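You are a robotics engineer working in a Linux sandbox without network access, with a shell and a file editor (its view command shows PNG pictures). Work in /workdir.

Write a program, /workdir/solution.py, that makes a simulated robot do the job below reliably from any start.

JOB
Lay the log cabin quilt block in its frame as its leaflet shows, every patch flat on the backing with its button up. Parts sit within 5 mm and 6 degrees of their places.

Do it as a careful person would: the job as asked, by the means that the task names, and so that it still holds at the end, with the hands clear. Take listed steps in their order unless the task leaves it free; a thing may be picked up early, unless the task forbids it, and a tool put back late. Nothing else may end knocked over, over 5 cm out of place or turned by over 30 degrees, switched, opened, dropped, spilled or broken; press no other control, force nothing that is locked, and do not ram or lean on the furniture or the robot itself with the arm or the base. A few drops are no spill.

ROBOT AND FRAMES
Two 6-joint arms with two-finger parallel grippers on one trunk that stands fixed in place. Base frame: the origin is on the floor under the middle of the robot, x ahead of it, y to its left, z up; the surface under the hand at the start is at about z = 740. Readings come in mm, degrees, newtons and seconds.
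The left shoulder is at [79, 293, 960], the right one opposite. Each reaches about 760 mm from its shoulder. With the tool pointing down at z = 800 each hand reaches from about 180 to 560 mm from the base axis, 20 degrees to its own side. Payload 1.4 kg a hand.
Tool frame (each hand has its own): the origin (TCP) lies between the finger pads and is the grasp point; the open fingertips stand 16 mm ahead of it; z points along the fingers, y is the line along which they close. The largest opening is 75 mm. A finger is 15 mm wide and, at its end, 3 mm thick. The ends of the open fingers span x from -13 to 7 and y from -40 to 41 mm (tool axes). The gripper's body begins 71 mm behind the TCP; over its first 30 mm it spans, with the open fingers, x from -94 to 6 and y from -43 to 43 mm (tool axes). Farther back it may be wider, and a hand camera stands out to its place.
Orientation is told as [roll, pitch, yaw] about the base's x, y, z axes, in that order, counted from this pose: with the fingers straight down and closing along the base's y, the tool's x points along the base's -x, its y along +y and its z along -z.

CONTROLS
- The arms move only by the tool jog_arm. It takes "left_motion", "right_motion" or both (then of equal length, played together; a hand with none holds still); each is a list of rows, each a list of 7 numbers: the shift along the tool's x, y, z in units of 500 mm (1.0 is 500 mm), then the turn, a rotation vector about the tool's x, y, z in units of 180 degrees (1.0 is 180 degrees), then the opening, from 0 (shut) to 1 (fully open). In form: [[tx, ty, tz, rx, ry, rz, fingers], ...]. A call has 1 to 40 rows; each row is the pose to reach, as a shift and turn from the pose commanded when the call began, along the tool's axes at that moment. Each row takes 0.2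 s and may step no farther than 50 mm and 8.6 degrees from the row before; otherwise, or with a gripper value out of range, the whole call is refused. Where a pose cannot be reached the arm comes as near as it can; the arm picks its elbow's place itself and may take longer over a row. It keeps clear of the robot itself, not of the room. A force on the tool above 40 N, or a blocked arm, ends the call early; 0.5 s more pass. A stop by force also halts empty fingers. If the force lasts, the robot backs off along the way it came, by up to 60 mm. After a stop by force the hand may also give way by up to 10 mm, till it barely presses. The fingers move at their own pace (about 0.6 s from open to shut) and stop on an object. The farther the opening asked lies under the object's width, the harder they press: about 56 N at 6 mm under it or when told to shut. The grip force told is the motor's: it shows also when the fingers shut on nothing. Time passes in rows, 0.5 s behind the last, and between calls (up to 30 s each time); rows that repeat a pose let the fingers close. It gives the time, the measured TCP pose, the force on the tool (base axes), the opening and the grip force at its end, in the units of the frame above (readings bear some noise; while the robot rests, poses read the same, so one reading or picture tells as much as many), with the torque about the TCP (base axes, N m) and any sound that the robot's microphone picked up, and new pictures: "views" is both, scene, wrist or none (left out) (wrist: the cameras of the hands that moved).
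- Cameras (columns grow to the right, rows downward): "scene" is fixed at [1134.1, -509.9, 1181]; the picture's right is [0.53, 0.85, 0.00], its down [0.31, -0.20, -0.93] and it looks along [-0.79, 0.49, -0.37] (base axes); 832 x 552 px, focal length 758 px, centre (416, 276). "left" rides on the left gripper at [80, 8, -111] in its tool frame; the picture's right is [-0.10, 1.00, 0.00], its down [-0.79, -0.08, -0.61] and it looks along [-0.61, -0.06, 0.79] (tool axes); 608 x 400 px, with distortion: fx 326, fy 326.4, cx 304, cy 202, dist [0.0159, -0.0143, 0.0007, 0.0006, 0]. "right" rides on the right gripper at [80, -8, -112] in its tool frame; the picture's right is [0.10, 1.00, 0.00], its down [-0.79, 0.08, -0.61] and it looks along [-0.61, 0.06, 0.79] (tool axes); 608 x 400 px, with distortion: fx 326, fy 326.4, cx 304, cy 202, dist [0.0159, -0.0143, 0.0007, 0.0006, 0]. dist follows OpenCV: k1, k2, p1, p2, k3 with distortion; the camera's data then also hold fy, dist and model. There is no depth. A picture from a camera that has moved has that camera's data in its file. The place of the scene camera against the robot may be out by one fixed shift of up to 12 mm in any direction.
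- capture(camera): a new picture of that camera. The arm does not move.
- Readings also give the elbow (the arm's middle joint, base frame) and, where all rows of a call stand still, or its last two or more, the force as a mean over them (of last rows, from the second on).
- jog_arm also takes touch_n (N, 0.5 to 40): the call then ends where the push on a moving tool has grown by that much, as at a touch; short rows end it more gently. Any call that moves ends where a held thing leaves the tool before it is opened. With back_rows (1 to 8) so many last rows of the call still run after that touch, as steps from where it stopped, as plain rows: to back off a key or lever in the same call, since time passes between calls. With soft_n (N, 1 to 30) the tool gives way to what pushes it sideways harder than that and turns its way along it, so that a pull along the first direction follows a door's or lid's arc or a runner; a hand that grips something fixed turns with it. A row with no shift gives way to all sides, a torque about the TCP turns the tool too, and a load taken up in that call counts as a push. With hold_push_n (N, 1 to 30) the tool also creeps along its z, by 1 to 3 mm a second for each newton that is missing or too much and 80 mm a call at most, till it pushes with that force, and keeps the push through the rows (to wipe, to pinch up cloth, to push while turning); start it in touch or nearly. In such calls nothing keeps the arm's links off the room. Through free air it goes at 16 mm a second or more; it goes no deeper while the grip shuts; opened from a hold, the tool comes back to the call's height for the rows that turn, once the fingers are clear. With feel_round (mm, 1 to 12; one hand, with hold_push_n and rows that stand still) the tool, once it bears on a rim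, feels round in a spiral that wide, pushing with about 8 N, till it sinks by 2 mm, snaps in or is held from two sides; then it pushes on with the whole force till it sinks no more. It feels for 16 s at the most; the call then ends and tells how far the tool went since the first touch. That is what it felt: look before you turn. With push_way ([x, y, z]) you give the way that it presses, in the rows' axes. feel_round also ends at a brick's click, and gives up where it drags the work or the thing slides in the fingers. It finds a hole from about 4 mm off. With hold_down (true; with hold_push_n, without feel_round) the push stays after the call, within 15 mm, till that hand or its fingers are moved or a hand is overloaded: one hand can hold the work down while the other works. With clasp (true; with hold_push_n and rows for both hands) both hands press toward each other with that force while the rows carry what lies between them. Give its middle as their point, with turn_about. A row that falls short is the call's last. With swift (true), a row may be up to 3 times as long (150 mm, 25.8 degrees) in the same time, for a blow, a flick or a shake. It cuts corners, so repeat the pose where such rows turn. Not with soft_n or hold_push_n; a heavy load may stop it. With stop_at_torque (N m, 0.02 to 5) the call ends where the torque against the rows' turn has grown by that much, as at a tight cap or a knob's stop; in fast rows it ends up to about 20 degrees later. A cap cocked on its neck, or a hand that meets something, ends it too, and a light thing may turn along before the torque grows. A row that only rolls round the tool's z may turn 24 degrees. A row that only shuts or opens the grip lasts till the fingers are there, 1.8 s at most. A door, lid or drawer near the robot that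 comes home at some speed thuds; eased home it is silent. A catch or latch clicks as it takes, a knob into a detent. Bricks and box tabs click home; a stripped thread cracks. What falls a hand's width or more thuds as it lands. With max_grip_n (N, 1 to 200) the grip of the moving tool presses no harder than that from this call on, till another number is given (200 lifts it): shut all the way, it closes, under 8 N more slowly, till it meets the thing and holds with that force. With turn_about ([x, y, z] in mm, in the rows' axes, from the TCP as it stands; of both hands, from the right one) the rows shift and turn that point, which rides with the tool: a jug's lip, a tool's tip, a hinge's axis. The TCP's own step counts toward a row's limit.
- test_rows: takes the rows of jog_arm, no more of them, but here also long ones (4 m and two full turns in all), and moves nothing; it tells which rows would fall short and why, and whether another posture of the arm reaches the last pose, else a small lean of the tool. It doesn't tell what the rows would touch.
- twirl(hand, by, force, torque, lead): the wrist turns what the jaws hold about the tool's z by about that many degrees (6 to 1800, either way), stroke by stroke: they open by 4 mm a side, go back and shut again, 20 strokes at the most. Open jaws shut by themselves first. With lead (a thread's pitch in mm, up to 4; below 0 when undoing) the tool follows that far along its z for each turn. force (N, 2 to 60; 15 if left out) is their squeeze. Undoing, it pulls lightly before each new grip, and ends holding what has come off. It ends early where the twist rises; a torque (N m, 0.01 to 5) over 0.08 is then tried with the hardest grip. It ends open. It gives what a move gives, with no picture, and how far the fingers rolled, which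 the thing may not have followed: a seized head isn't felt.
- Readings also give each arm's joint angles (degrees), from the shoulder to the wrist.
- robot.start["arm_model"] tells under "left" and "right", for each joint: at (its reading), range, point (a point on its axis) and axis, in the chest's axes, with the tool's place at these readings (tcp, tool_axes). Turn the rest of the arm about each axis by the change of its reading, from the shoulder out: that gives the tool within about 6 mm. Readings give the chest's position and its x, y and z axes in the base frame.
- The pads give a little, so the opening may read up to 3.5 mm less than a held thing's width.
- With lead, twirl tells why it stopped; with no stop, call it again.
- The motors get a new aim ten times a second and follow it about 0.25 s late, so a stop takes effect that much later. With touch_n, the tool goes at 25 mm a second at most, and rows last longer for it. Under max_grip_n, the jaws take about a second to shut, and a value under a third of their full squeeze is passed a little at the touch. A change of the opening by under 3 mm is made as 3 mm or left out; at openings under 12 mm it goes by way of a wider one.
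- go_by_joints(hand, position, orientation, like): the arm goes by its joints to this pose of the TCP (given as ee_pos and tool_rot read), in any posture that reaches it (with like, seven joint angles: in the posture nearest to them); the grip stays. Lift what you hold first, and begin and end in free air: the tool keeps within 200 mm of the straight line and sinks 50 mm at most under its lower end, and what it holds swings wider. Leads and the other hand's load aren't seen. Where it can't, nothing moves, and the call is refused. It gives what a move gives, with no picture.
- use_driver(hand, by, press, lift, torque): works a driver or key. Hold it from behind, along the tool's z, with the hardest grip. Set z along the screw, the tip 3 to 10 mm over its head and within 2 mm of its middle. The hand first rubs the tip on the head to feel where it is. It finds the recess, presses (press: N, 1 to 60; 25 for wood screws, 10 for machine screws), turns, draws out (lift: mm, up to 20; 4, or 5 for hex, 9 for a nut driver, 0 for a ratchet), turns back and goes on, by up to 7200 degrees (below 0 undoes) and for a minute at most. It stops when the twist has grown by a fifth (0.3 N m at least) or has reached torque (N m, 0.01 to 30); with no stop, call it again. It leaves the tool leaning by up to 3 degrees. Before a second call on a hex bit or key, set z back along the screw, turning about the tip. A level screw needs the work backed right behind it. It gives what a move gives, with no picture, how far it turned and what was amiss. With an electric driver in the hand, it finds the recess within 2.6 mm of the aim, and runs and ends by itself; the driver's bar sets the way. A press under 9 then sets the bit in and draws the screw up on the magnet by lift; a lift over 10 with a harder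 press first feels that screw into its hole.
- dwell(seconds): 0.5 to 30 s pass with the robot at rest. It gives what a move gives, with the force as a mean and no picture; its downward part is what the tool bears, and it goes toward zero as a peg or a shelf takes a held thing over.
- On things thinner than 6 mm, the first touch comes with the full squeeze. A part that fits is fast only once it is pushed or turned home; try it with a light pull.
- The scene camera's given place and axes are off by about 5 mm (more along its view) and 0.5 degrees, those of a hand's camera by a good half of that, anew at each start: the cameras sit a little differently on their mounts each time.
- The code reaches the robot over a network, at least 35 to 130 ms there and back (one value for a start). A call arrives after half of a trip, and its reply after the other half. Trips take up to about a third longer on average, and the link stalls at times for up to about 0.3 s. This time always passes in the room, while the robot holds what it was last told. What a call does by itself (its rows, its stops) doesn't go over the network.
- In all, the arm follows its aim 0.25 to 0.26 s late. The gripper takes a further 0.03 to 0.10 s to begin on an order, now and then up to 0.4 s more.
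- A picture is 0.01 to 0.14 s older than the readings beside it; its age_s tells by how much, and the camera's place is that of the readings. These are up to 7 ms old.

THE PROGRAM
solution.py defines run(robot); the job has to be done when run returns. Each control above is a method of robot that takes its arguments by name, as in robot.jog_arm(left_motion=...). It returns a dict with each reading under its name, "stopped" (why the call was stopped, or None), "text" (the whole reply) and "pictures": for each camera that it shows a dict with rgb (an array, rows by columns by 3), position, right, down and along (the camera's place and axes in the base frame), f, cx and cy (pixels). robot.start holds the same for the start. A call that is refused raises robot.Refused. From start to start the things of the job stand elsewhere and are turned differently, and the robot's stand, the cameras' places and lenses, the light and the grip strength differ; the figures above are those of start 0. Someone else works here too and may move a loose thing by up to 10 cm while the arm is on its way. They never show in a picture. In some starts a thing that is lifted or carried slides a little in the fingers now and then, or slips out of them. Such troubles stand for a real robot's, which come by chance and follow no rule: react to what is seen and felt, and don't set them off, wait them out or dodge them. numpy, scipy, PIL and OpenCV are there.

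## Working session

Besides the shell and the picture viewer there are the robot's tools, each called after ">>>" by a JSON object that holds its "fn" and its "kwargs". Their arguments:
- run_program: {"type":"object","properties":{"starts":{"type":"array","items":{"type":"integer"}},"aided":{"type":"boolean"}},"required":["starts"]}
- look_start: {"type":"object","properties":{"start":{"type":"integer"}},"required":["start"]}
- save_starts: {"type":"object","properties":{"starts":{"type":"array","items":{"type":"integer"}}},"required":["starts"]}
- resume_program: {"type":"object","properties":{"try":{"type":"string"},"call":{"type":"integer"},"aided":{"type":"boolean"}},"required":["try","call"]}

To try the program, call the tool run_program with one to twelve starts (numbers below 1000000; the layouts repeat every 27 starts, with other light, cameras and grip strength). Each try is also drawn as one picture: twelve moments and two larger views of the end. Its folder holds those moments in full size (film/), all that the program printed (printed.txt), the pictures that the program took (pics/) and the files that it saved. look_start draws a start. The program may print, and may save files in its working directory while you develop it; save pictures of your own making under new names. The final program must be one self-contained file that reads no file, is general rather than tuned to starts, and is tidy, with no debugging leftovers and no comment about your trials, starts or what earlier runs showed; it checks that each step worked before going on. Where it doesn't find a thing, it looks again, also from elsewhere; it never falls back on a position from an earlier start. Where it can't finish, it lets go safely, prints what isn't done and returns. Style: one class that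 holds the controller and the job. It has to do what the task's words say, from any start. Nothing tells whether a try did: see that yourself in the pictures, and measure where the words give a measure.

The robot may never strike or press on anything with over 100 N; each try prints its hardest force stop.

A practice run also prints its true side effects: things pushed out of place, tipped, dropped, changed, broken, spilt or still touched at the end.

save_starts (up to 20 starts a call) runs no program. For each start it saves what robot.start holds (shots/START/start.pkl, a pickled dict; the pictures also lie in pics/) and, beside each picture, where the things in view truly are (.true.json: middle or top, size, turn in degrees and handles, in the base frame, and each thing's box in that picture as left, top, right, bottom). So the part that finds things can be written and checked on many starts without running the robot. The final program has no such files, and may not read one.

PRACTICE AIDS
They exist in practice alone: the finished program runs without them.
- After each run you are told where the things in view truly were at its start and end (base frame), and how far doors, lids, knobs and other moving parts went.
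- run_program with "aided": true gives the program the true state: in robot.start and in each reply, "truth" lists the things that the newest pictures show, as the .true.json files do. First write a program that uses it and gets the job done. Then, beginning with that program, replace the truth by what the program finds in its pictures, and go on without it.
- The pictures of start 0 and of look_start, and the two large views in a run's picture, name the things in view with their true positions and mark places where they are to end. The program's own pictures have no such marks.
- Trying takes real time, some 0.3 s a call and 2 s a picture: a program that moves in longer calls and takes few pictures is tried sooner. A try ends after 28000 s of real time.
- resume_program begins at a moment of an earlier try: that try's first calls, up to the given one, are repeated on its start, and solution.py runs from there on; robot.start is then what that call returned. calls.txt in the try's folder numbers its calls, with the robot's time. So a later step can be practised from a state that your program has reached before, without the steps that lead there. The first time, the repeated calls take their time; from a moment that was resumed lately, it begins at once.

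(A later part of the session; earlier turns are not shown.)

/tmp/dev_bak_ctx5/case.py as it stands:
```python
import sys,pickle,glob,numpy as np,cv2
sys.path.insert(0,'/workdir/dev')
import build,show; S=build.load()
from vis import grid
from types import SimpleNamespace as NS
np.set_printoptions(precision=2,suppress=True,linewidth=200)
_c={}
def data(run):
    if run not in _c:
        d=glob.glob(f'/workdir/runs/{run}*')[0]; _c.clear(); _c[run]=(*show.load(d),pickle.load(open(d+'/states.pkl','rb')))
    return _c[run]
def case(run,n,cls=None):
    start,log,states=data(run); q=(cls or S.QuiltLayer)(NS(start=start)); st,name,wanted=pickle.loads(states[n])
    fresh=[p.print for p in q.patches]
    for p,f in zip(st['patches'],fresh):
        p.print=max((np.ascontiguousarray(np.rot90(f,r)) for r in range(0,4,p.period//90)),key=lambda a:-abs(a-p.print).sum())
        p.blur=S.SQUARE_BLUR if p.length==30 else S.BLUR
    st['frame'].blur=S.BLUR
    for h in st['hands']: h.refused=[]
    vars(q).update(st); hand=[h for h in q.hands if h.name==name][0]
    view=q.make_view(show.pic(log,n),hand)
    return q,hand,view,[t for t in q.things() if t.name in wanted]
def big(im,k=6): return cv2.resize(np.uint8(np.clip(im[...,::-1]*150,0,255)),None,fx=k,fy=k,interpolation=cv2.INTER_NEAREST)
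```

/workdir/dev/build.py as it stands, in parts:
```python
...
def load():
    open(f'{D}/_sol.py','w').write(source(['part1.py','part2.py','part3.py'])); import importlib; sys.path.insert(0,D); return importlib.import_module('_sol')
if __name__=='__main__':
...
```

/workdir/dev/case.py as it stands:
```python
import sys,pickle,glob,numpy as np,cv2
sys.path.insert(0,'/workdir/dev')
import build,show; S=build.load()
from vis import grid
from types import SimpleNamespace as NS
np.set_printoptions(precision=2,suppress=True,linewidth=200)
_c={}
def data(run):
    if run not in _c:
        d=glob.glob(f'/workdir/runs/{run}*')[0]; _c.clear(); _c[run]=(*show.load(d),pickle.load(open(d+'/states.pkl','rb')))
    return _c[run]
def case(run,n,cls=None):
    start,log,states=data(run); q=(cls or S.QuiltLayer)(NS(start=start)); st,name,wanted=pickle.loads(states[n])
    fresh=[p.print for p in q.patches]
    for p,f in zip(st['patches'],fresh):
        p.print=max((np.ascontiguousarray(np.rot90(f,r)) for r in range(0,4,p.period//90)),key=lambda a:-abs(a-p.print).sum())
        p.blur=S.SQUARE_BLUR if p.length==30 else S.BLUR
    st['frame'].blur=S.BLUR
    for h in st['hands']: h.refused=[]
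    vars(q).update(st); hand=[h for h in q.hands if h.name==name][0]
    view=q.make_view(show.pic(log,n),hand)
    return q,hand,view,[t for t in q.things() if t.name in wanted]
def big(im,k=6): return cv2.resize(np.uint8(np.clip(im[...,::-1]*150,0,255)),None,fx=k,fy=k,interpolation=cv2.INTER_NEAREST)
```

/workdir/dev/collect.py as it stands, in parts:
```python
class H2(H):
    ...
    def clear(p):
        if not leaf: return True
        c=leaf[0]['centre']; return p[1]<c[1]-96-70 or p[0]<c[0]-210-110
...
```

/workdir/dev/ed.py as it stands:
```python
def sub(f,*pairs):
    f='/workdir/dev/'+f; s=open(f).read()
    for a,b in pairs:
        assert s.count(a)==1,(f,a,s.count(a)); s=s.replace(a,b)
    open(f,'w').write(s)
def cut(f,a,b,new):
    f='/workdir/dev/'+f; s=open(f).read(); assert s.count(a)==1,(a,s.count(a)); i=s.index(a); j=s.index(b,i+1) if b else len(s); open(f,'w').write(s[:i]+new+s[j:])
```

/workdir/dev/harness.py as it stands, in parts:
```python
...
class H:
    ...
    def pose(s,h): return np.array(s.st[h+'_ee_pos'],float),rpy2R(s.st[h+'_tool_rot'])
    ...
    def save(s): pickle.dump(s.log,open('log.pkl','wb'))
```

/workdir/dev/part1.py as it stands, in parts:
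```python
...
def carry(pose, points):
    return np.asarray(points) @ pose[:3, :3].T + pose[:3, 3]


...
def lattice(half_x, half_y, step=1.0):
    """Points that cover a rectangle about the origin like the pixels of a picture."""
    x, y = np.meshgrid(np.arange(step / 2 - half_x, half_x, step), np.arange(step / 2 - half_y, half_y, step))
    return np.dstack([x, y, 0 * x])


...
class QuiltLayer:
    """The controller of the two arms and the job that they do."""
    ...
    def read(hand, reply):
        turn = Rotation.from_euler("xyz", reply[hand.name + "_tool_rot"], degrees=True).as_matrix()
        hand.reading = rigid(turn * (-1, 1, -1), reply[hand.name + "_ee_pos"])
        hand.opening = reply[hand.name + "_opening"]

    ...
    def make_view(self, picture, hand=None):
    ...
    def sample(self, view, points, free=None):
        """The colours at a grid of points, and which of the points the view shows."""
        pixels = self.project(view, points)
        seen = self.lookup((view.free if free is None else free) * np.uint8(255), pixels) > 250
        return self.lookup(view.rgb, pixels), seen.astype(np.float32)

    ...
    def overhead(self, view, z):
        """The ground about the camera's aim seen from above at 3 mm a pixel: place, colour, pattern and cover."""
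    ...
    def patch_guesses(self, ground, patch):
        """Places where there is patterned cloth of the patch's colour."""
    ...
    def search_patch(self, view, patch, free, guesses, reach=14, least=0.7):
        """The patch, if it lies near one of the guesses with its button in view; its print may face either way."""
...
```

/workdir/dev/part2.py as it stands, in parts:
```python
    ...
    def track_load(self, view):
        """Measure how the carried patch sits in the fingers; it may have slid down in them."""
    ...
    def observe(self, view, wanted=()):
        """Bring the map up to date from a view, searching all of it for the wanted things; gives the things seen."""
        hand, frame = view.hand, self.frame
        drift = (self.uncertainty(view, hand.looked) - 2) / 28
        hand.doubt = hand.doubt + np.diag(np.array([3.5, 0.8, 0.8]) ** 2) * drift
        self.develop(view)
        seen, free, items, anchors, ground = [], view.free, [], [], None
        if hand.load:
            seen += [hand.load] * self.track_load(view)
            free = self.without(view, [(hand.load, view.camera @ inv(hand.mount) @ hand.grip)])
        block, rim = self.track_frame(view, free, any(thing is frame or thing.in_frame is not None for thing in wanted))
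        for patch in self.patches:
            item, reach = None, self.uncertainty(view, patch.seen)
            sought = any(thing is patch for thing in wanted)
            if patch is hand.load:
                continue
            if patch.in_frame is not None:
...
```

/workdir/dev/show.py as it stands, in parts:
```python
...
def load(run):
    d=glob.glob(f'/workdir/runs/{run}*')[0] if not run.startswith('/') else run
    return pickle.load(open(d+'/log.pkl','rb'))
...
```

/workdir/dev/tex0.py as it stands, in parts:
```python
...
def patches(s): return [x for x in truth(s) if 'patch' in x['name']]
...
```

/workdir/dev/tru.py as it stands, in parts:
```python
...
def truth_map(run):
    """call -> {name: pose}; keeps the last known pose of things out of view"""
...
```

```bash
cd /workdir/dev; python - <<'EOF'
from ed import *
sub('part2.py',("seen += [hand.load] * self.track_load(view)","seen += [hand.load] if self.track_load(view) else []"))
EOF
cat > mk_sq.py <<'EOF'
# collect views that show a loose square
from tru import *
import os,case as CS
out=[]; rng=np.random.default_rng(0)
for d in sorted(glob.glob('/workdir/runs/019_*')+glob.glob('/workdir/runs/020_*')+glob.glob('/workdir/runs/021_*')):
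    run=os.path.basename(d); CS._c.clear(); CS._c[run]=(*show.load(d),pickle.load(open(d+'/states.pkl','rb'))); start,log,states=data(run); TM=truth_map(run); got=[]
    for n in sorted(TM):
        if n==0: continue
        name=list(log[n-1][2]['pictures'])[0]
        m=min((k for k in states if k>=n and pickle.loads(states[k])[1]==name),default=None)
        if m is None: continue
        q,h,v,w=case(run,m)
        if h.load: continue
        q.read(h,log[n-1][2]); v=q.make_view(show.pic(log,n),h); T=TM[n]
        for p in q.patches[:2]:
            P=T.get(p.name[:2])
            if P is None or P[2,3]>755: continue
            eye=v.camera[:3,3]-P[:3,3]; vis=q.sample(v,S.carry(P,S.lattice(24,24,4)))[1].mean()
            if vis>0.97 and np.linalg.norm(eye)<400: got.append(dict(run=run,n=n,name=p.name,pose=P,hand=pickle.loads(pickle.dumps(h)),pic=log[n-1][2]['pictures'][name],d=np.linalg.norm(eye),slant=np.linalg.norm(eye[:2])/eye[2]))
    far=[g for g in got if g['d']>290 or g['slant']>1]; near=[g for g in got if not(g['d']>290 or g['slant']>1)]
    for L,k in((far,6),(near,4)): out+=[L[i] for i in rng.permutation(len(L))[:k]]
pickle.dump((start,out),open('/tmp/sq.pkl','wb')); print(len(out))
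EOF
time python mk_sq.py
cat > t_sq.py <<'EOF'
from case import *
import time
from multiprocessing import Pool
cv2.setNumThreads(1)
start,C=pickle.load(open('/tmp/sq.pkl','rb'))
for a in sys.argv[1:]: exec(a,vars(S))
def one(c):
    q=S.QuiltLayer(NS(start=start)); h=c['hand']; h.doubt=h.doubt+np.diag([9,.5,.5]); p=[p for p in q.patches if p.name==c['name']][0]
    v=q.make_view({**c['pic'],'rgb':cv2.imdecode(c['pic']['rgb'],1)},h); G=q.patch_guesses(q.overhead(v,746.5),p); good,bad,dz=-1,-1,0; hit=False
    for g in G:
        it=q.search_patch(v,p,v.free,[g],14,0.0); near=np.linalg.norm((g-c['pose'])[:2,3])<40; hit|=near
        if it is None: continue
        if np.linalg.norm((it.pose-c['pose'])[:2,3])<40:
            if it.score>good: good,dz=it.score,it.pose[2,3]-753
        else: bad=max(bad,it.score)
    return c['name']=='red',c['d'],c['slant'],hit,good,bad,dz
with Pool(2) as P: R=np.array(P.map(one,C),float)
np.save('/tmp/sq.npy',R)
for red in (1,0):
    for lab,m in (('near',(R[:,1]<=290)&(R[:,2]<=1)),('far',(R[:,1]>290)&(R[:,2]<=1)),('slant',R[:,2]>1)):
        r=R[m&(R[:,0]==red)]; g=r[r[:,4]>0]
        print('red' if red else 'yel',lab,len(r),'guess',int(r[:,3].sum()),'>.7:',(r[:,4]>.7).sum(),'>.6:',(r[:,4]>.6).sum(),'pct',np.percentile(g[:,4],[10,50]),'dz %.1f %.1f'%(g[:,6].mean(),g[:,6].std()),'bad',np.sort(r[:,5])[-2:])
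EOF
time python t_sq.py
```

```text
181
red near 41 guess 41 >.7: 31 >.6: 33 pct [0.55 0.88] dz -0.8 0.9 bad [-1. -1.]
red far 28 guess 28 >.7: 2 >.6: 4 pct [0.18 0.49] dz -0.3 0.4 bad [-1. -1.]
red slant 25 guess 25 >.7: 3 >.6: 3 pct [0.05 0.36] dz -0.1 0.6 bad [-1. -1.]
yel near 40 guess 40 >.7: 33 >.6: 36 pct [0.64 0.91] dz -0.3 0.8 bad [0.39 0.62]
yel far 32 guess 32 >.7: 17 >.6: 21 pct [0.19 0.72] dz -0.3 0.3 bad [0.24 0.5 ]
yel slant 15 guess 15 >.7: 8 >.6: 9 pct [0.31 0.78] dz -0.2 0.4 bad [-1. -1.]
real	0m41.622s
user	0m40.539s
sys	0m0.739s

real	0m29.728s
user	0m55.452s
sys	0m1.743s
```

```bash
cd /workdir && wc -l dev/part*.py && cat dev/part1.py
```

```text
  618 dev/part1.py
  343 dev/part2.py
  439 dev/part3.py
 1400 total
"""Lay the log cabin quilt block in its frame.

The hand cameras find each patch by its print and the frame by its rim. The frame is drawn within reach, and the
patches are carried by their buttons and laid in the leaflet's order, each one checked before the next.

Poses are 4 x 4 matrices in mm. A patch's origin is the middle of its top face, with x along its length. The frame's
origin is the middle of its backing.
"""
import base64
from contextlib import suppress
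from functools import partial
from heapq import heappop, heappush
from types import SimpleNamespace as Record

import cv2
import numpy as np
from numpy.linalg import inv, norm
from scipy.spatial.transform import Rotation

# The block in the leaflet's order: name, length, column, row and turn of each patch.
BLOCK = [("red", 30, 0, 0, 0), ("yellow", 30, 0, 1, 0), ("white", 60, 1, 0.5, 90), ("teal", 60, 0.5, -1, 0),
         ("blue", 90, -1, 0, 90), ("pink", 90, 0, 2, 0), ("cream", 120, 2, 0.5, 90), ("green", 120, 0.5, -2, 0),
         ("purple", 150, -2, 0, 90)]
TABLE, TABLE_EDGE = 740.0, 150.0
PITCH, WIDTH, THICK = 30.0, 29.5, 13.0
# The button's radius at several heights.
BUTTON = [(0, 7.3), (2.3, 7.3), (4.5, 7.3), (6.8, 7.3), (9, 7.3), (11, 6.5), (12.5, 5)]
BACKING, RIM_TOP, RIM_IN, RIM_OUT = 8.2, 9.7, 75.5, 89.5
WOOD, LINEN = np.array([1.0, 0.73, 0.47]) * 0.7, np.array([1.0, 0.95, 0.8])
LEAFLET_HALF, LEAFLET_DEPTH, LEAFLET_HEIGHT, LEAFLET_SLOPE = 212.0, 193.0, 265.0, np.radians(60)

# Outline of the two shut fingers as a hand camera sees it, in tool axes.
FINGERS = np.array([
    [(-42.7, -2.1, -29.8), (-4.7, 0.0, 11.1), (8.5, -1.4, 16.3), (6.3, -8.3, -11.9), (6.2, -24.2, -49.3),
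     (6.3, -24.3, -59.9)],
    [(-43.6, 0.7, -28.3), (-6.6, -1.6, 14.6), (7.3, -0.4, 18.8), (7.4, 5.6, -12.7), (8.5, 21.6, -52.9),
     (9.0, 19.9, -59.2)]])
# The least doubt that one picture leaves about a pose, in mm and degrees.
BLUR, SQUARE_BLUR = np.array([0.15, 0.15, 0.5, 0.3, 0.3, 0.1]), np.array([0.3, 0.3, 2.5, 2.0, 2.0, 0.8])
LENS_GAIN, LENS_SHIFT = 1.01, (-0.5, 1.8)
# Balls that enclose the hand: middle in tool axes, and radius.
HAND_BALLS = np.array([(0, 0, 0, 18), (-12, 18, -30, 24), (-12, -18, -30, 24), (-15, 44, -62, 26), (-15, -44, -62, 26),
                       (-70, 38, -74, 32), (-70, -38, -74, 32), (-44, 0, -135, 42), (-44, 0, -190, 50),
                       (-44, 0, -240, 45), (35, 0, -125, 22), (88, 0, -120, 22)], float)
# The plate that carries the arms: its front, its middle below the shoulders and half its height; the shoulders' radius.
PLATE_FRONT, PLATE_DROP, PLATE_HALF, SHOULDER = 108.0, 127.0, 30.0, 60.0
UPPER_ARM, FOREARM, WRIST_LINK, WRIST = 264.0, 252.2, 73.8, (-44.0, 0.0, -166.6)
PIVOT = (-35.0, 0.0, -230.0)
FULL_OPENING, BUTTON_OPENING = 75.0, 24.0
HOVER, PRESS, CARRYING_HEIGHT = 54.0, 5.0, TABLE + 84
# How far a hand that comes down stays outside and above its command.
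TRAIL_OUT, TRAIL_UP = 1.0, 3.0
MAP_CORNER, MAP_CELL, MAP_SHAPE = np.array([100.0, -600.0]), 4.0, (300, 200)


def planar(x=0.0, y=0.0, z=0.0, yaw=0.0):
    """The level pose at this place, turned by yaw degrees."""
    cos, sin = np.cos(np.radians(yaw)), np.sin(np.radians(yaw))
    return np.array([[cos, -sin, 0, x], [sin, cos, 0, y], [0, 0, 1, z], [0, 0, 0, 1.0]])


def rigid(rotation, place):
    """The poses with these rotation matrices and places."""
    pose = np.zeros(np.broadcast_shapes(np.shape(rotation)[:-2], np.shape(place)[:-1]) + (4, 4))
    pose[..., :3, :3], pose[..., :3, 3], pose[..., 3, 3] = rotation, place, 1
    return pose


def twist(step):
    """The pose for a shift in mm followed by a rotation vector in degrees."""
    return rigid(Rotation.from_rotvec(step[3:], degrees=True).as_matrix(), step[:3])


def untwist(pose):
    return np.r_[pose[:3, 3], Rotation.from_matrix(pose[:3, :3]).as_rotvec(degrees=True)]


def carry(pose, points):
    return np.asarray(points) @ pose[:3, :3].T + pose[:3, 3]


def heading(pose):
    return np.degrees(np.arctan2(pose[1, 0], pose[0, 0]))


def wrap(angle, period=360.0):
    return (angle + period / 2) % period - period / 2


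def level(pose, z):
    return planar(pose[0, 3], pose[1, 3], z, heading(pose))


def raised(pose, height):
    return planar(z=height) @ pose


def over(poses, height):
    """The tool poses this high above these; higher up they also draw back along their lean and away from the trunk."""
    away = np.multiply.outer(np.maximum(225 - poses[..., 0, 3], 0), (1, 0, 0)) - poses[..., :3, 2] * (30, 30, 0)
    return rigid(poses[..., :3, :3], poses[..., :3, 3] + away * max(height - 18, 0) / (HOVER - 18) + (0, 0, height))


def tool_poses(places, yaws, tilts):
    """Tool poses whose fingers point down, lean away from their camera by tilt and are turned by yaw."""
    yaws, tilts = np.broadcast_arrays(yaws, tilts)
    angles = np.column_stack([0 * yaws.ravel(), -tilts.ravel(), yaws.ravel()])
    turns = Rotation.from_euler("xyz", angles, degrees=True).as_matrix().reshape(yaws.shape + (3, 3))
    return rigid(turns * (-1, 1, -1), places)


def gap(pose, other):
    """How far two poses are apart, in mm and in degrees."""
    step = untwist(inv(pose) @ other)
    return norm(step[:3]), norm(step[3:])


def corners(half_x, half_y, z=0.0):
    return np.array([(half_x, half_y, z), (-half_x, half_y, z), (-half_x, -half_y, z), (half_x, -half_y, z)])


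def lattice(half_x, half_y, step=1.0):
    """Points that cover a rectangle about the origin like the pixels of a picture."""
    x, y = np.meshgrid(np.arange(step / 2 - half_x, half_x, step), np.arange(step / 2 - half_y, half_y, step))
    return np.dstack([x, y, 0 * x])


def blur(image, sigma, seen=None):
    """A Gaussian blur, over the seen pixels alone where they are given."""
    if seen is None:
        return cv2.GaussianBlur(image, (0, 0), sigma)
    return blur(image * seen[..., None], sigma) / (blur(seen, sigma)[..., None] + 1e-4)


def contrast(image, seen, sigma, wide=4):
    """The pattern of a picture, freed from its lighting."""
    mean = blur(image, wide, seen)
    return (blur(image, sigma, seen) - mean) / (mean.mean(2, keepdims=True) + 0.1) * seen[..., None]


def chroma(rgb):
    logs = np.log(np.maximum(rgb, 0) + 0.05)
    return logs - logs.mean(-1, keepdims=True)


def decode(text):
    data = np.frombuffer(base64.b64decode(text), np.uint8)
    return cv2.imdecode(data, cv2.IMREAD_COLOR)[..., ::-1].astype(np.float32)


class QuiltLayer:
    """The controller of the two arms and the job that they do."""

    def __init__(self, robot):
        self.robot = robot
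        self.hands = [self.make_hand(name, side) for name, side in (("right", -1), ("left", 1))]
        prints, ends = decode(PRINTS) / 136, np.cumsum([entry[1] for entry in BLOCK])
        self.patches = [
            Record(name=name, length=length, half=(length - PITCH + WIDTH) / 2, print=prints[:, end - length:end],
                   period=90 if length == PITCH else 180, cell=planar(column * PITCH, row * PITCH, THICK, turn),
                   blur=SQUARE_BLUR if length == PITCH else BLUR, pose=None, seen=None, in_frame=None)
            for (name, length, column, row, turn), end in zip(BLOCK, ends)]
        self.frame = Record(name="frame", period=90, blur=BLUR, pose=None, seen=None)
        self.leaflet_face = decode(LEAFLET).mean(2)
        self.leaflet = None
        self.lost = None
        self.daring, self.failures, self.chance = 0.0, 0, np.random.default_rng(0)
        self.bare = np.zeros(MAP_SHAPE, np.uint8)

    def make_hand(self, name, side):
        start = self.robot.start
        hand = Record(name=name, side=side, base=np.array(start["chest position"]) + (60, 300 * side, 0),
                      error=np.zeros(3), doubt=np.diag([5.0, 2.5, 2.5]) ** 2, white=np.ones(3), load=None,
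                      grip=None, origin=None, looked=None, parked=False, refused=[])
        self.read(hand, start)
        hand.command, hand.asked = hand.reading, hand.opening
        hand.mount = inv(hand.reading) @ self.camera_pose(start["pictures"][name])
        return hand

    @staticmethod
    def read(hand, reply):
        turn = Rotation.from_euler("xyz", reply[hand.name + "_tool_rot"], degrees=True).as_matrix()
        hand.reading = rigid(turn * (-1, 1, -1), reply[hand.name + "_ee_pos"])
        hand.opening = reply[hand.name + "_opening"]

    # ---- Cameras

    @staticmethod
    def camera_pose(picture):
        axes = np.column_stack([picture["right"], picture["down"], picture["along"]])
        return rigid(Rotation.from_matrix(axes).as_matrix(), picture["position"])

    @staticmethod
    def arm_axes(hand, pose):
        """The level axes along and across the plane in which the arm stands for this tool pose."""
        wrist = carry(pose, WRIST) - hand.base
        return planar(yaw=np.degrees(np.arctan2(wrist[1], wrist[0])))[:3, :2]

    def error_steps(self, hand, pose):
        """The shift and turn of the tool, in base axes, for a unit of each part of the hand's error.

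        The error holds the wrist's height and its two leans. Place and heading are taken as read.
        """
        axes, steps = self.arm_axes(hand, pose), np.zeros((6, 3))
        steps[2] = 1, *np.radians(np.cross(pose[:3, :3] @ PIVOT, axes.T))[:, 2]
        steps[3:, 1:] = axes
        return steps

    def corrected(self, hand, pose, sign=1):
        """The true tool pose for a reading, or with sign -1 the reading for a true pose."""
        return planar(*pose[:3, 3]) @ twist(self.error_steps(hand, pose) @ hand.error * sign) @ rigid(pose[:3, :3], 0 * pose[:3, 3])

    def true_pose(self, hand):
        return self.corrected(hand, hand.reading)

    def make_view(self, picture, hand=None):
        focal = np.array([picture["f"], picture.get("fy", picture["f"])], float)
        view = Record(hand=hand, raw=picture["rgb"], focal=focal, centre=np.array([picture["cx"], picture["cy"]], float),
                      dist=picture.get("dist", np.zeros(5)), camera=self.camera_pose(picture))
        if hand:
            view.focal, view.centre = view.focal * LENS_GAIN, view.centre + LENS_SHIFT
            view.reading, view.opening = hand.reading, hand.opening
        return self.develop(view)

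    def develop(self, view):
        """Place the view's camera, blank the gripper and scale the colours so that the table is white."""
        hand, rgb = view.hand, blur(view.raw.astype(np.float32), 0.7)
        view.free = np.ones(rgb.shape[:2], np.uint8)
        if hand:
            view.camera = self.corrected(hand, view.reading) @ hand.mount
            for outline in self.project(view, self.finger_outline(view.opening), hand.mount):
                closed = np.vstack([outline, (outline[-1, 0], len(rgb)), (outline[0, 0], len(rgb))])
                cv2.fillPoly(view.free, [np.int32(closed)], 0)
            view.free[303:, 85:525] = 0
            view.free = cv2.erode(view.free, np.ones((7, 7), np.uint8))
            rgb /= hand.white
        view.rgb = rgb / (np.median(rgb[::4, ::4, 1][view.free[::4, ::4] > 0]) + 1)
        return view

    @staticmethod
    def finger_outline(opening):
        return FINGERS + np.array([-0.5, 0.5])[:, None, None] * (0, opening, 0)

    @staticmethod
    def project(view, points, camera=None):
        local = carry(inv(view.camera if camera is None else camera), points)
        depth = np.maximum(local[..., 2], 1)
        x, y = local[..., 0] / depth, local[..., 1] / depth
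        k1, k2, p1, p2 = view.dist[:4]
        square = np.minimum(x * x + y * y, 2)
        gain = 1 + square * (k1 + k2 * square) + 2 * np.clip(p1 * y + p2 * x, -0.1, 0.1)
        return np.stack([x * gain + p2 * square, y * gain + p1 * square], -1) * view.focal + view.centre

    @staticmethod
    def lookup(image, pixels):
        return cv2.remap(image, np.clip(pixels, -9, 9999).astype(np.float32), None, cv2.INTER_LINEAR)

    def sample(self, view, points, free=None):
        """The colours at a grid of points, and which of the points the view shows."""
        pixels = self.project(view, points)
        seen = self.lookup((view.free if free is None else free) * np.uint8(255), pixels) > 250
        return self.lookup(view.rgb, pixels), seen.astype(np.float32)

    def without(self, view, hidden, margin=2.0):
        """The view's free pixels less the outlines of these (patch, pose) pairs."""
        free = view.free.copy()
        for patch, pose in hidden:
            half_x, half_y = patch.half + margin, WIDTH / 2 + margin
            box = carry(pose, np.vstack([corners(half_x, half_y), corners(half_x, half_y, -THICK)]))
            if carry(inv(view.camera), box)[:, 2].min() > 20:
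                cv2.fillConvexPoly(free, cv2.convexHull(np.int32(self.project(view, box))), 0)
        return free

    def edge_offsets(self, field, pixels, normals, radius):
        """How far along each normal the field falls most steeply, and how steeply."""
        steps = np.arange(-radius - 1, radius + 1.01, 0.25)
        profile = self.lookup(field, pixels[:, None] + steps[:, None] * normals[:, None])
        fall = -cv2.GaussianBlur(np.gradient(profile, 0.25, axis=1), (9, 1), 2)[:, 3:-3]
        best = fall.argmax(1)
        return steps[3:-3][best], fall.max(1) * (best > 0) * (best < fall.shape[1] - 1)

    def calibrate(self, hand, views):
        """Find the camera's colour cast from the table, and its true place on the gripper from the fingers."""
        ground = carry(planar(420, -70, TABLE), lattice(220, 220, 8))
        colours = [self.lookup(view.raw, self.project(view, ground))[self.sample(view, ground)[1] > 0] for view in views]
        white = np.median(np.vstack(colours), 0)
        hand.white = np.float32(white / white[1])
        fields = [-np.log(blur(view.raw.max(2).astype(np.float32), 0.8) + 10) for view in views]
        share, nudges = np.linspace(0.12, 0.88, 8)[:, None], [twist(step) for step in np.eye(6) * 0.01]
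        spread, change = np.array([2, 2, 3, 0.25, 0.25, 0.25]), np.zeros(6)
        for radius in (22, 14, 8, 5, 3, 3, 3):
            mount, rows, misses = hand.mount @ twist(change), [], []
            for view, field in zip(views, fields):
                outline = self.finger_outline(view.opening)
                points = (outline[:, :-1, None] * (1 - share) + outline[:, 1:, None] * share).reshape(-1, 3)
                along = np.diff(self.project(view, outline, mount), axis=1) * np.array([-1, 1])[:, None, None]
                normals = np.repeat((along[..., ::-1] * (1, -1) / norm(along, axis=2, keepdims=True)), 8, 1)
                normals, pixels = normals.reshape(-1, 2), self.project(view, points, mount)
                miss, fall = self.edge_offsets(field, pixels, normals, radius)
                slopes = [((self.project(view, points, mount @ nudge) - pixels) * normals).sum(1) for nudge in nudges]
                rows.append(np.column_stack(slopes)[fall > 0.08] / 0.01)
< truncated lines 307-391 >
... np.array(points), np.array(outs), np.array(sides)
        pixels = self.project(view, carry(item.pose, points))
        flow = np.dstack([self.project(view, carry(item.pose, points + step)) - pixels for step in np.eye(3)])
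        along = np.einsum("nij,nj->ni", flow, np.cross((0, 0, 1), outs))
        normals = along[:, ::-1] * (1, -1) / (norm(along, axis=1, keepdims=True) + 1e-9)
        normals *= np.sign(np.einsum("ni,nij,nj->n", normals, flow, outs))[:, None]
        radius = max(2.5, 3 * coarseness)
        ends = pixels[:, None] + np.array([-radius - 1, 0, radius + 1])[:, None] * normals[:, None]
        shown = self.lookup(item.free * np.uint8(255), ends).min(1) > 250
        # Hue alone tells the rim's outline from the shade on its walls; the plain colours then place it exactly.
        red, _, blue = np.moveaxis(view.rgb, -1, 0)
        field = np.minimum((red - blue) / (red + blue + 0.05), 0.3) if coarseness > 1.5 else red - 1.25 * blue
        misses, fall = self.edge_offsets(field, pixels, normals, radius)
        used = shown & (fall > (0.02 if coarseness > 1.5 else 0.03))
        close = used & (abs(misses) < 2)
        item.share = min(1.0, min((close & (sides == side)).sum() for side in (0, 1)) / 24)
        item.score = close.sum() / max(shown.sum(), 1)
        shifts = np.einsum("ni,nij->nj", normals, flow)
        weights = used / np.hypot(1.5, misses * 2 / coarseness)
        return np.hstack([shifts, np.radians(np.cross(points, shifts))]) * weights[:, None], misses * weights

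    def fit(self, view, items, schedule):
        """Adjust the items' poses together with the hand's height and lean; gives the latter's change and doubt."""
        hand, size = view.hand, 3 + 6 * len(items)
        tool = view.camera @ inv(hand.mount)
        steps, change = self.error_steps(hand, tool), np.zeros(3)
        trial = Record(**vars(view))
        for coarseness in schedule:
            matrix, vector = np.zeros((size, size)), np.zeros(size)
            matrix[:3, :3] = inv(hand.doubt)
            vector[:3] = -matrix[:3, :3] @ change
            for index, item in enumerate(items):
                evidence = self.rim_evidence if item.thing is self.frame else self.print_evidence
                slopes, misses = evidence(trial, item, coarseness)
                remoteness = max(1, norm((item.pose - view.camera)[:3, 3]) / (300 if item.thing is self.frame else 170))
                damping = inv(np.eye(6) + slopes.T @ slopes * (item.thing.blur * remoteness ** 2) ** 2)
                own, link = slice(3 + 6 * index, 9 + 6 * index), np.zeros((6, size))
                link[:, own] = np.eye(6)
                if item.thing is not hand.load:
                    swing = np.radians(np.cross(steps[3:].T, item.pose[:3, 3] - tool[:3, 3])).T
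                    link[:3, :3] = -item.pose[:3, :3].T @ (steps[:3] + swing)
                    link[3:, :3] = -item.pose[:3, :3].T @ steps[3:]
                matrix += link.T @ damping @ slopes.T @ slopes @ link
                vector += link.T @ damping @ slopes.T @ misses
                matrix[own, own] += np.diag(item.spread ** -2)
                vector[own] -= untwist(inv(item.prior) @ item.pose) / item.spread ** 2
            step = np.linalg.solve(matrix, vector)
            change += step[:3]
            trial.camera = planar(*tool[:3, 3]) @ twist(steps @ change) @ planar(*-tool[:3, 3]) @ view.camera
            for item, move in zip(items, step[3:].reshape(-1, 6)):
                item.pose = item.pose @ twist(move)
        for item in items:
            item.in_camera = inv(trial.camera) @ item.pose
        return change, inv(matrix)[:3, :3]

    @staticmethod
    def make_item(thing, pose, free, alone=True, spread=(8, 8, 0.2, 0.1, 0.1, 8)):
        return Record(thing=thing, pose=pose, prior=pose, free=free, alone=alone, spread=np.array(spread, float),
                      score=0.0, share=0.0)

    # ---- Finding things

    def match_patch(self, view, patch, guess, free, reach, steps, alone=True):
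        """The score and pose of the patch's best match within reach mm and so many steps of turn from the guess."""
        model, area, _ = self.appearance(patch, carry(inv(guess), view.camera[:3, 3]), alone)
        turns = np.arange(-steps, steps + 1) * 250 / patch.length
        return self.match(view, guess, free, model, area, partial(self.pattern, patch), reach, turns)

    def match_block(self, view, free, reach):
        """The score and pose at which the colours of the frame and of the patches in it match the view best."""
        def colours(image, seen, sigma):
            return chroma(blur(image, 2 * sigma, seen)) * seen[..., None]

        guess, half = raised(self.frame.pose, THICK), 104
        eye, points = carry(inv(guess), view.camera[:3, 3]), lattice(half, half)[..., :2]
        top, inside, outside = (abs(points + (points - eye[:2]) * depth / eye[2]).max(2)
                                for depth in (THICK - RIM_TOP, THICK, THICK + BACKING))
        model = np.ones((2 * half, 2 * half, 3), np.float32)
        model[np.minimum(top, outside) < RIM_OUT] = WOOD
        model[np.maximum(top, inside) < RIM_IN] = LINEN
        for patch in self.in_frame():
            outline = np.int32(self.footprint(patch, patch.in_frame) + half)
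            cv2.fillConvexPoly(model, outline, patch.print.mean((0, 1)).tolist())
        area = np.float32(np.minimum(top, outside) < RIM_OUT + 8)
        score, pose = self.match(view, guess, free, model, area, colours, reach, np.arange(-3, 4) * reach / 15)
        return score, raised(pose, -THICK)

    def match(self, view, guess, free, model, area, describe, reach, turns):
        """Slide and turn a drawing over the view, comparing what describe makes of both; gives score and pose."""
        wanted = describe(model, area, 1.3)
        power = (wanted ** 2).sum(2)
        best = (0.0, guess)
        half_x, half_y = area.shape[1] / 2 + reach, area.shape[0] / 2 + reach
        pad = int(half_x * np.sin(np.radians(turns[-1])) + 1)
        image, seen = self.sample(view, carry(guess, lattice(half_x + pad, half_y + pad)), free)
        if seen.sum() < 0.25 * area.sum():
            return best
        found = np.dstack([describe(image, seen, 1.0), seen])
        detour = 0.03 * (lattice(reach + 0.5, reach + 0.5) ** 2).sum(2) / reach ** 2
        for turn in turns:
            rotation = cv2.getRotationMatrix2D((half_x + pad - 0.5, half_y + pad - 0.5), turn, 1)
            turned = cv2.warpAffine(found, rotation - [[0, 0, pad]] * 2, (int(2 * half_x), int(2 * half_y)))
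            pattern, shown = np.ascontiguousarray(turned[..., :3]), np.ascontiguousarray(turned[..., 3])
            agree, energy, visible = (cv2.matchTemplate(*pair, cv2.TM_CCORR) for pair in (
                (pattern, wanted), ((pattern ** 2).sum(2), area), (shown, power)))
            scores = agree / np.sqrt(abs(energy * visible) + 1) * np.clip(visible / power.sum(), 0, 1) ** 0.1
            scores = scores * (visible > 0.2 * power.sum()) - detour
            scores = cv2.resize(scores, None, fx=3, fy=3, interpolation=cv2.INTER_CUBIC)
            y, x = (np.array(np.unravel_index(scores.argmax(), scores.shape)) - 1) / 3 - reach
            if scores.max() > best[0]:
                best = (scores.max(), guess @ planar(yaw=turn) @ planar(x, y))
        return best

    def overhead(self, view, z):
        """The ground about the camera's aim seen from above at 3 mm a pixel: place, colour, pattern and cover."""
        aim = view.camera[:3, 3] + view.camera[:3, 2] * 170
        half = 3 * int(np.clip(1.3 * (view.camera[2, 3] - z), 210, 360) / 3)
        points = carry(planar(aim[0], aim[1], z), lattice(half, half))
        image, seen = self.sample(view, points)
        energy = (contrast(image, seen, 0.8, 2) ** 2).mean(2)
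        image, energy, seen = (cv2.resize(layer, None, fx=1 / 3, fy=1 / 3, interpolation=cv2.INTER_AREA)
                               for layer in (image, energy, seen))
        return Record(points=points[1::3, 1::3], image=image, energy=energy, seen=np.float32(seen > 0.99))

    @staticmethod
    def box_peaks(ground, likeness, shape, turns, count):
        """The best poses for a shape, which gives the inside and the surroundings for points in its own axes."""
        scores = []
        for turn in turns:
            kernels = shape(carry(planar(yaw=-turn), lattice(145.5, 145.5, 3)))
            x, y, width, height = cv2.boundingRect(np.uint8(kernels[1]))
            (like, shown), (near, around) = (
                [cv2.filter2D(layer, -1, np.float32(kernel[y:y + height, x:x + width] / kernel.sum()),
                              borderType=cv2.BORDER_CONSTANT) for layer in (likeness * ground.seen, ground.seen)]
                for kernel in kernels)
            scores.append((like / (shown + 0.15) - near / (around + 0.15)) * (shown > 0.25))
        best, which, peaks = np.max(scores, 0), np.argmax(scores, 0), []
        least = max(0.12, 0.5 * best.max())
        for _ in range(count):
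            row, column = np.unravel_index(best.argmax(), best.shape)
            if best[row, column] > least:
                peaks.append(planar(*ground.points[row, column], turns[which[row, column]]))
            cv2.circle(best, (int(column), int(row)), 12, 0, -1)
        return peaks

    def patch_guesses(self, ground, patch):
        """Places where there is patterned cloth of the patch's colour."""
        def shape(points):
            outside = np.maximum(abs(points[..., 0]) - patch.half, abs(points[..., 1]) - WIDTH / 2)
            return outside < 0, (outside > 6) & (outside < 14)

        shades = chroma(blur(patch.print[2:-2, 2:-2], 4)).reshape(-1, 3)
        colour = shades.mean(0)
        scatter = 1.5 * np.cov(shades.T) + np.eye(3) * (0.07 + 0.2 * norm(colour)) ** 2
        off = chroma(blur(ground.image, 1.3, ground.seen)) - colour
        tint = np.exp(-(off @ inv(scatter) * off).sum(2) / 2)
        pattern = np.clip(np.sqrt(blur(ground.energy, 0.6)) / 0.035 - 0.35 + 2.5 * norm(colour), 0, 1)
        turns = np.arange(0, patch.period, max(12, 1350 // patch.length))
        peaks = self.box_peaks(ground, np.float32(tint * pattern), shape, turns, 3)
        return [level(peak, TABLE + THICK) for peak in peaks]

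    def frame_guesses(self, ground):
        """Places where there is a square ring of wood."""
        def shape(points):
            off = abs(abs(points[..., :2]).max(2) - (RIM_IN + RIM_OUT) / 2)
            return off < 6, (off > 14) & (off < 20)

        tint = norm(chroma(ground.image) - chroma(WOOD / WOOD[0]), axis=2) / 0.25
        peaks = self.box_peaks(ground, np.float32(np.exp(-tint ** 2 / 2)), shape, np.arange(0, 90, 4), 2)
        return [level(peak, TABLE + BACKING) for peak in peaks]

    def confirm(self, view, item, least=0.7):
        """Fit one item by itself; gives it back if the picture bears it out."""
        change, _ = self.fit(view, [item], (4, 3, 2, 1.5, 1, 1) if item.thing is self.frame else (3, 2, 1, 1))
        item.prior, item.pose = level(item.pose, item.prior[2, 3]), view.camera @ item.in_camera
        plausible = change @ inv(view.hand.doubt + np.diag([4, 1, 1])) @ change < 16
        return item if item.score > least and item.share > 0.25 and plausible else None

    def search_patch(self, view, patch, free, guesses, reach=14, least=0.7):
        """The patch, if it lies near one of the guesses with its button in view; its print may face either way."""
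        def alone(pose):
            return self.floor_under(pose) == TABLE

        def best_match(poses, reach, steps):
            return max((self.match_patch(view, patch, pose @ planar(yaw=flip), free, reach, steps, alone(pose))
                        for pose in poses for flip in range(0, 360, patch.period)),
                       key=lambda match: match[0], default=(0, None))

        score, pose = best_match(guesses, reach, 6)
        if score < 0.35:
            return None
        item = self.make_item(patch, pose, free, alone(pose))
        item.prior = level(pose, self.floor_under(pose) + THICK)
        self.confirm(view, item)
        # A repeating print also fits a period off; with turn and scale known, outline and button decide.
        item.pose = best_match([item.pose], max(14, patch.length // 2), 0)[1]
        item.prior = level(item.pose, item.prior[2, 3])
        button_shows = self.sample(view, carry(item.pose, lattice(8, 8, 4)), free)[1].mean() > 0.7
        return item if button_shows and self.confirm(view, item, least) and item.share > 0.55 else None

    def leaflet_scores(self, view, spots, cell):
        """How well the leaflet's face matches at these (x, y, yaw) of its lower edge, drawn in cells of this size."""
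        face = cv2.resize(self.leaflet_face, (416 // cell, 304 // cell), interpolation=cv2.INTER_AREA)
        across, up = np.meshgrid(*((np.arange(count) + 0.5) * size / count
                                   for count, size in zip(face.shape[::-1], (416, 304))))
        flat = (across - 208 + 1j * up * np.cos(LEAFLET_SLOPE)).ravel() * np.exp(1j * np.radians(spots[:, 2:]))
        points = np.dstack([flat.real + spots[:, :1], flat.imag + spots[:, 1:2],
                            0 * flat.real + TABLE + up.ravel() * np.sin(LEAFLET_SLOPE)])
        soft = Record(**{**vars(view), "rgb": np.log(blur(view.rgb.mean(2), 0.3 * cell) + 0.1)})
        grey, seen = (layer.reshape(-1, *face.shape) for layer in self.sample(soft, points))
        sums = 0
        for axis, both in ((1, seen[:, 1:] * seen[:, :-1]), (2, seen[:, :, 1:] * seen[:, :, :-1])):
            found, wanted = np.diff(grey, axis=axis) * both, np.diff(np.log(face), axis=axis - 1) * both
            sums = sums + np.sum([found * wanted, found ** 2, wanted ** 2], axis=(2, 3))
        return sums[0] / np.sqrt((sums[1] + 0.02) * (sums[2] + 0.02)) * seen.mean((1, 2)) ** 0.3

    def search_leaflet(self, view, near=None):
        """The leaflet's best (x, y, yaw) in this view, and its score."""
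        if near is None:
            spots = np.mgrid[200:1001:28, -500:601:28, 0:360:15].reshape(3, -1).T.astype(float)
            to_camera = view.camera[:2, 3] - spots[:, :2]
            front = to_camera[:, 0] * np.sin(np.radians(spots[:, 2])) - to_camera[:, 1] * np.cos(np.radians(spots[:, 2]))
            spots = spots[front > -60]
            scores = np.concatenate([self.leaflet_scores(view, part, 32) for part in np.array_split(spots, 8)])
            spots = spots[np.argsort(-scores)[:150]]
        else:
            spots = np.tile(near, (60, 1))
        for spread, cell, keep in ((14, 16, 40), (8, 16, 20), (5, 8, 10), (3, 8, 10), (1.5, 8, 1)):
            jitter = self.chance.normal(size=(10,) + spots.shape) * (1, 1, 0.4) * spread
            spots = np.vstack([spots, *(spots + jitter)])
            scores = self.leaflet_scores(view, spots, cell)
            spots = spots[np.argsort(-scores)[:keep]]
        return spots[0], scores.max()
```

```bash
cd /workdir && sed -n 303,395p dev/part1.py
```

```text
            rows, misses, step = np.vstack(rows), np.concatenate(misses), np.zeros(6)
            for _ in range(6):
                weighed = rows.T / np.hypot(1, (misses - rows @ step) / 0.7) / len(views)
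                step = np.linalg.solve(weighed @ rows + np.diag(spread ** -2), weighed @ misses - change / spread ** 2)
            change += step
        hand.mount = hand.mount @ twist(change)

    # ---- Measuring poses

    @staticmethod
    def appearance(patch, eye, alone):
        """How the patch looks from eye, drawn in the plane of its top, and which of that drawing can be trusted."""
        margin = 14
        points = lattice(patch.length / 2 + margin, PITCH / 2 + margin)[..., :2]
        slant = (points - eye[:2]) / max(eye[2], 30)
        count = 3 + int(3 * min(norm(eye[:2]) / max(eye[2], 30), 3))
        layers = [np.minimum(*np.moveaxis((patch.half, WIDTH / 2) - abs(points + slant * depth), -1, 0))
                  for depth in (0, *np.linspace(1, THICK - 0.7, count))]
        solid = np.max(layers[1:], 0) - 0.15
        top = np.minimum(layers[0], solid)
        button = np.max([radius - norm(points - slant * height, axis=2) for height, radius in BUTTON], 0)
        image = np.ones(points.shape[:2] + (3,))
        face = cv2.copyMakeBorder(patch.print, *[margin] * 4, cv2.BORDER_REPLICATE)
        for depth, colour in ((solid, patch.print.mean((0, 1)) * 0.7), (top, face),
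                              (button, 0.85 * patch.print[15, patch.length // 2])):
            image += np.clip(depth + 0.5, 0, 1)[..., None] * (colour - image)
        if patch.length > PITCH:
            area = solid > -4 if alone else top > 1
        elif alone:
            area = (solid > -4) & ((top > 0) | (solid < 1.5))
        else:
            area = (top > 0) | ((top > -2.5) & (solid < top + 0.3))
        return np.float32(image), np.float32(area), np.float32(button < -1.5)

    @staticmethod
    def pattern(patch, image, seen, sigma):
        """What is compared of a patch. The squares show little print, so their hue counts, free of all shade."""
        if patch.length > PITCH:
            return contrast(image, seen, sigma)
        own, hue = (colour / (colour.sum(-1, keepdims=True) + 1e-3) - 1 / 3
                    for colour in (np.median(patch.print, (0, 1)), image))
        likeness = (hue @ own - norm(np.cross(hue, own), axis=2)) / (own @ own)
        likeness = np.float32(np.clip(likeness, 0, 1.3))[..., None].repeat(3, 2)
        return (blur(likeness, sigma, seen) - blur(likeness, 4, seen)) * seen[..., None]

    def print_evidence(self, view, item, coarseness):
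        """The slopes and misses that tell how the patch must move for its print to match the picture."""
        patch, eye = item.thing, carry(inv(item.pose), view.camera[:3, 3])
        model, area, plain = self.appearance(patch, eye, item.alone and patch.length == PITCH)
        points = lattice(area.shape[1] / 2, area.shape[0] / 2)
        image, seen = self.sample(view, carry(item.pose, points), item.free)
        seen *= area * plain
        inner = cv2.erode(seen, np.ones((3, 3), np.uint8)) > 0
        item.share, item.score = seen.sum() / (area * plain).sum(), 0.0
        if inner.sum() < 60:
            return np.zeros((0, 6)), np.zeros(0)
        sigma, pixel = 0.4 * coarseness + 0.3, norm(eye) / view.focal[0]
        found = self.pattern(patch, image, seen, sigma)
        wanted = self.pattern(patch, model, seen, np.hypot(sigma, 0.9 * pixel))
        agree, power = (found * wanted).sum(), (wanted ** 2).sum()
        tint = norm(chroma(image[inner].mean(0)) - chroma(model[inner].mean(0)))
        doubt = tint - 0.2 if patch.length > PITCH else 0.7 - agree / power
        item.score = agree / np.sqrt(power * (found ** 2).sum() + 1e-9) - max(0, doubt)
        gain, rays = max(agree / power, 0.3), (points[inner] - eye)[:, None]
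        down, right = (-gain * slope[inner] for slope in np.gradient(wanted, axis=(0, 1)))
        shifts = np.dstack([right, down, -(right * rays[..., 0] + down * rays[..., 1]) / rays[..., 2]])
        slopes = np.dstack([shifts, np.radians(np.cross(points[inner][:, None], shifts))])
        misses = (found - gain * wanted)[inner]
        size = (misses ** 2).mean(1, keepdims=True)
        weights = 1 / np.sqrt(15 * (size + 2 * size.mean()) / 3 + 1e-6)
        return (slopes * weights[..., None]).reshape(-1, 6), (misses * weights).ravel()

    def rim_evidence(self, view, item, coarseness):
        """The slopes and misses that tell how the frame must move for its rim to match the picture."""
        eye, points, outs, sides = carry(inv(item.pose), view.camera[:3, 3]), [], [], []
        for side in range(4):
            turn = planar(yaw=90 * side)
            for half, sign, foot in ((RIM_OUT, 1, -BACKING), (RIM_IN, -1, 0)):
                wall_shows = sign * (eye @ turn[:3, 0] - half) > 0
                along = np.arange(6 - half, half - 5, 4.0)
                points += [carry(turn, (half, y, foot if wall_shows else RIM_TOP)) for y in along]
                outs += [sign * turn[:3, 0]] * len(along)
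                sides += [side % 2] * len(along)
        points, outs, sides = np.array(points), np.array(outs), np.array(sides)
        pixels = self.project(view, carry(item.pose, points))
        flow = np.dstack([self.project(view, carry(item.pose, points + step)) - pixels for step in np.eye(3)])
        along = np.einsum("nij,nj->ni", flow, np.cross((0, 0, 1), outs))
        normals = along[:, ::-1] * (1, -1) / (norm(along, axis=1, keepdims=True) + 1e-9)
        normals *= np.sign(np.einsum("ni,nij,nj->n", normals, flow, outs))[:, None]
        radius = max(2.5, 3 * coarseness)
        ends = pixels[:, None] + np.array([-radius - 1, 0, radius + 1])[:, None] * normals[:, None]
        shown = self.lookup(item.free * np.uint8(255), ends).min(1) > 250
        # Hue alone tells the rim's outline from the shade on its walls; the plain colours then place it exactly.
```

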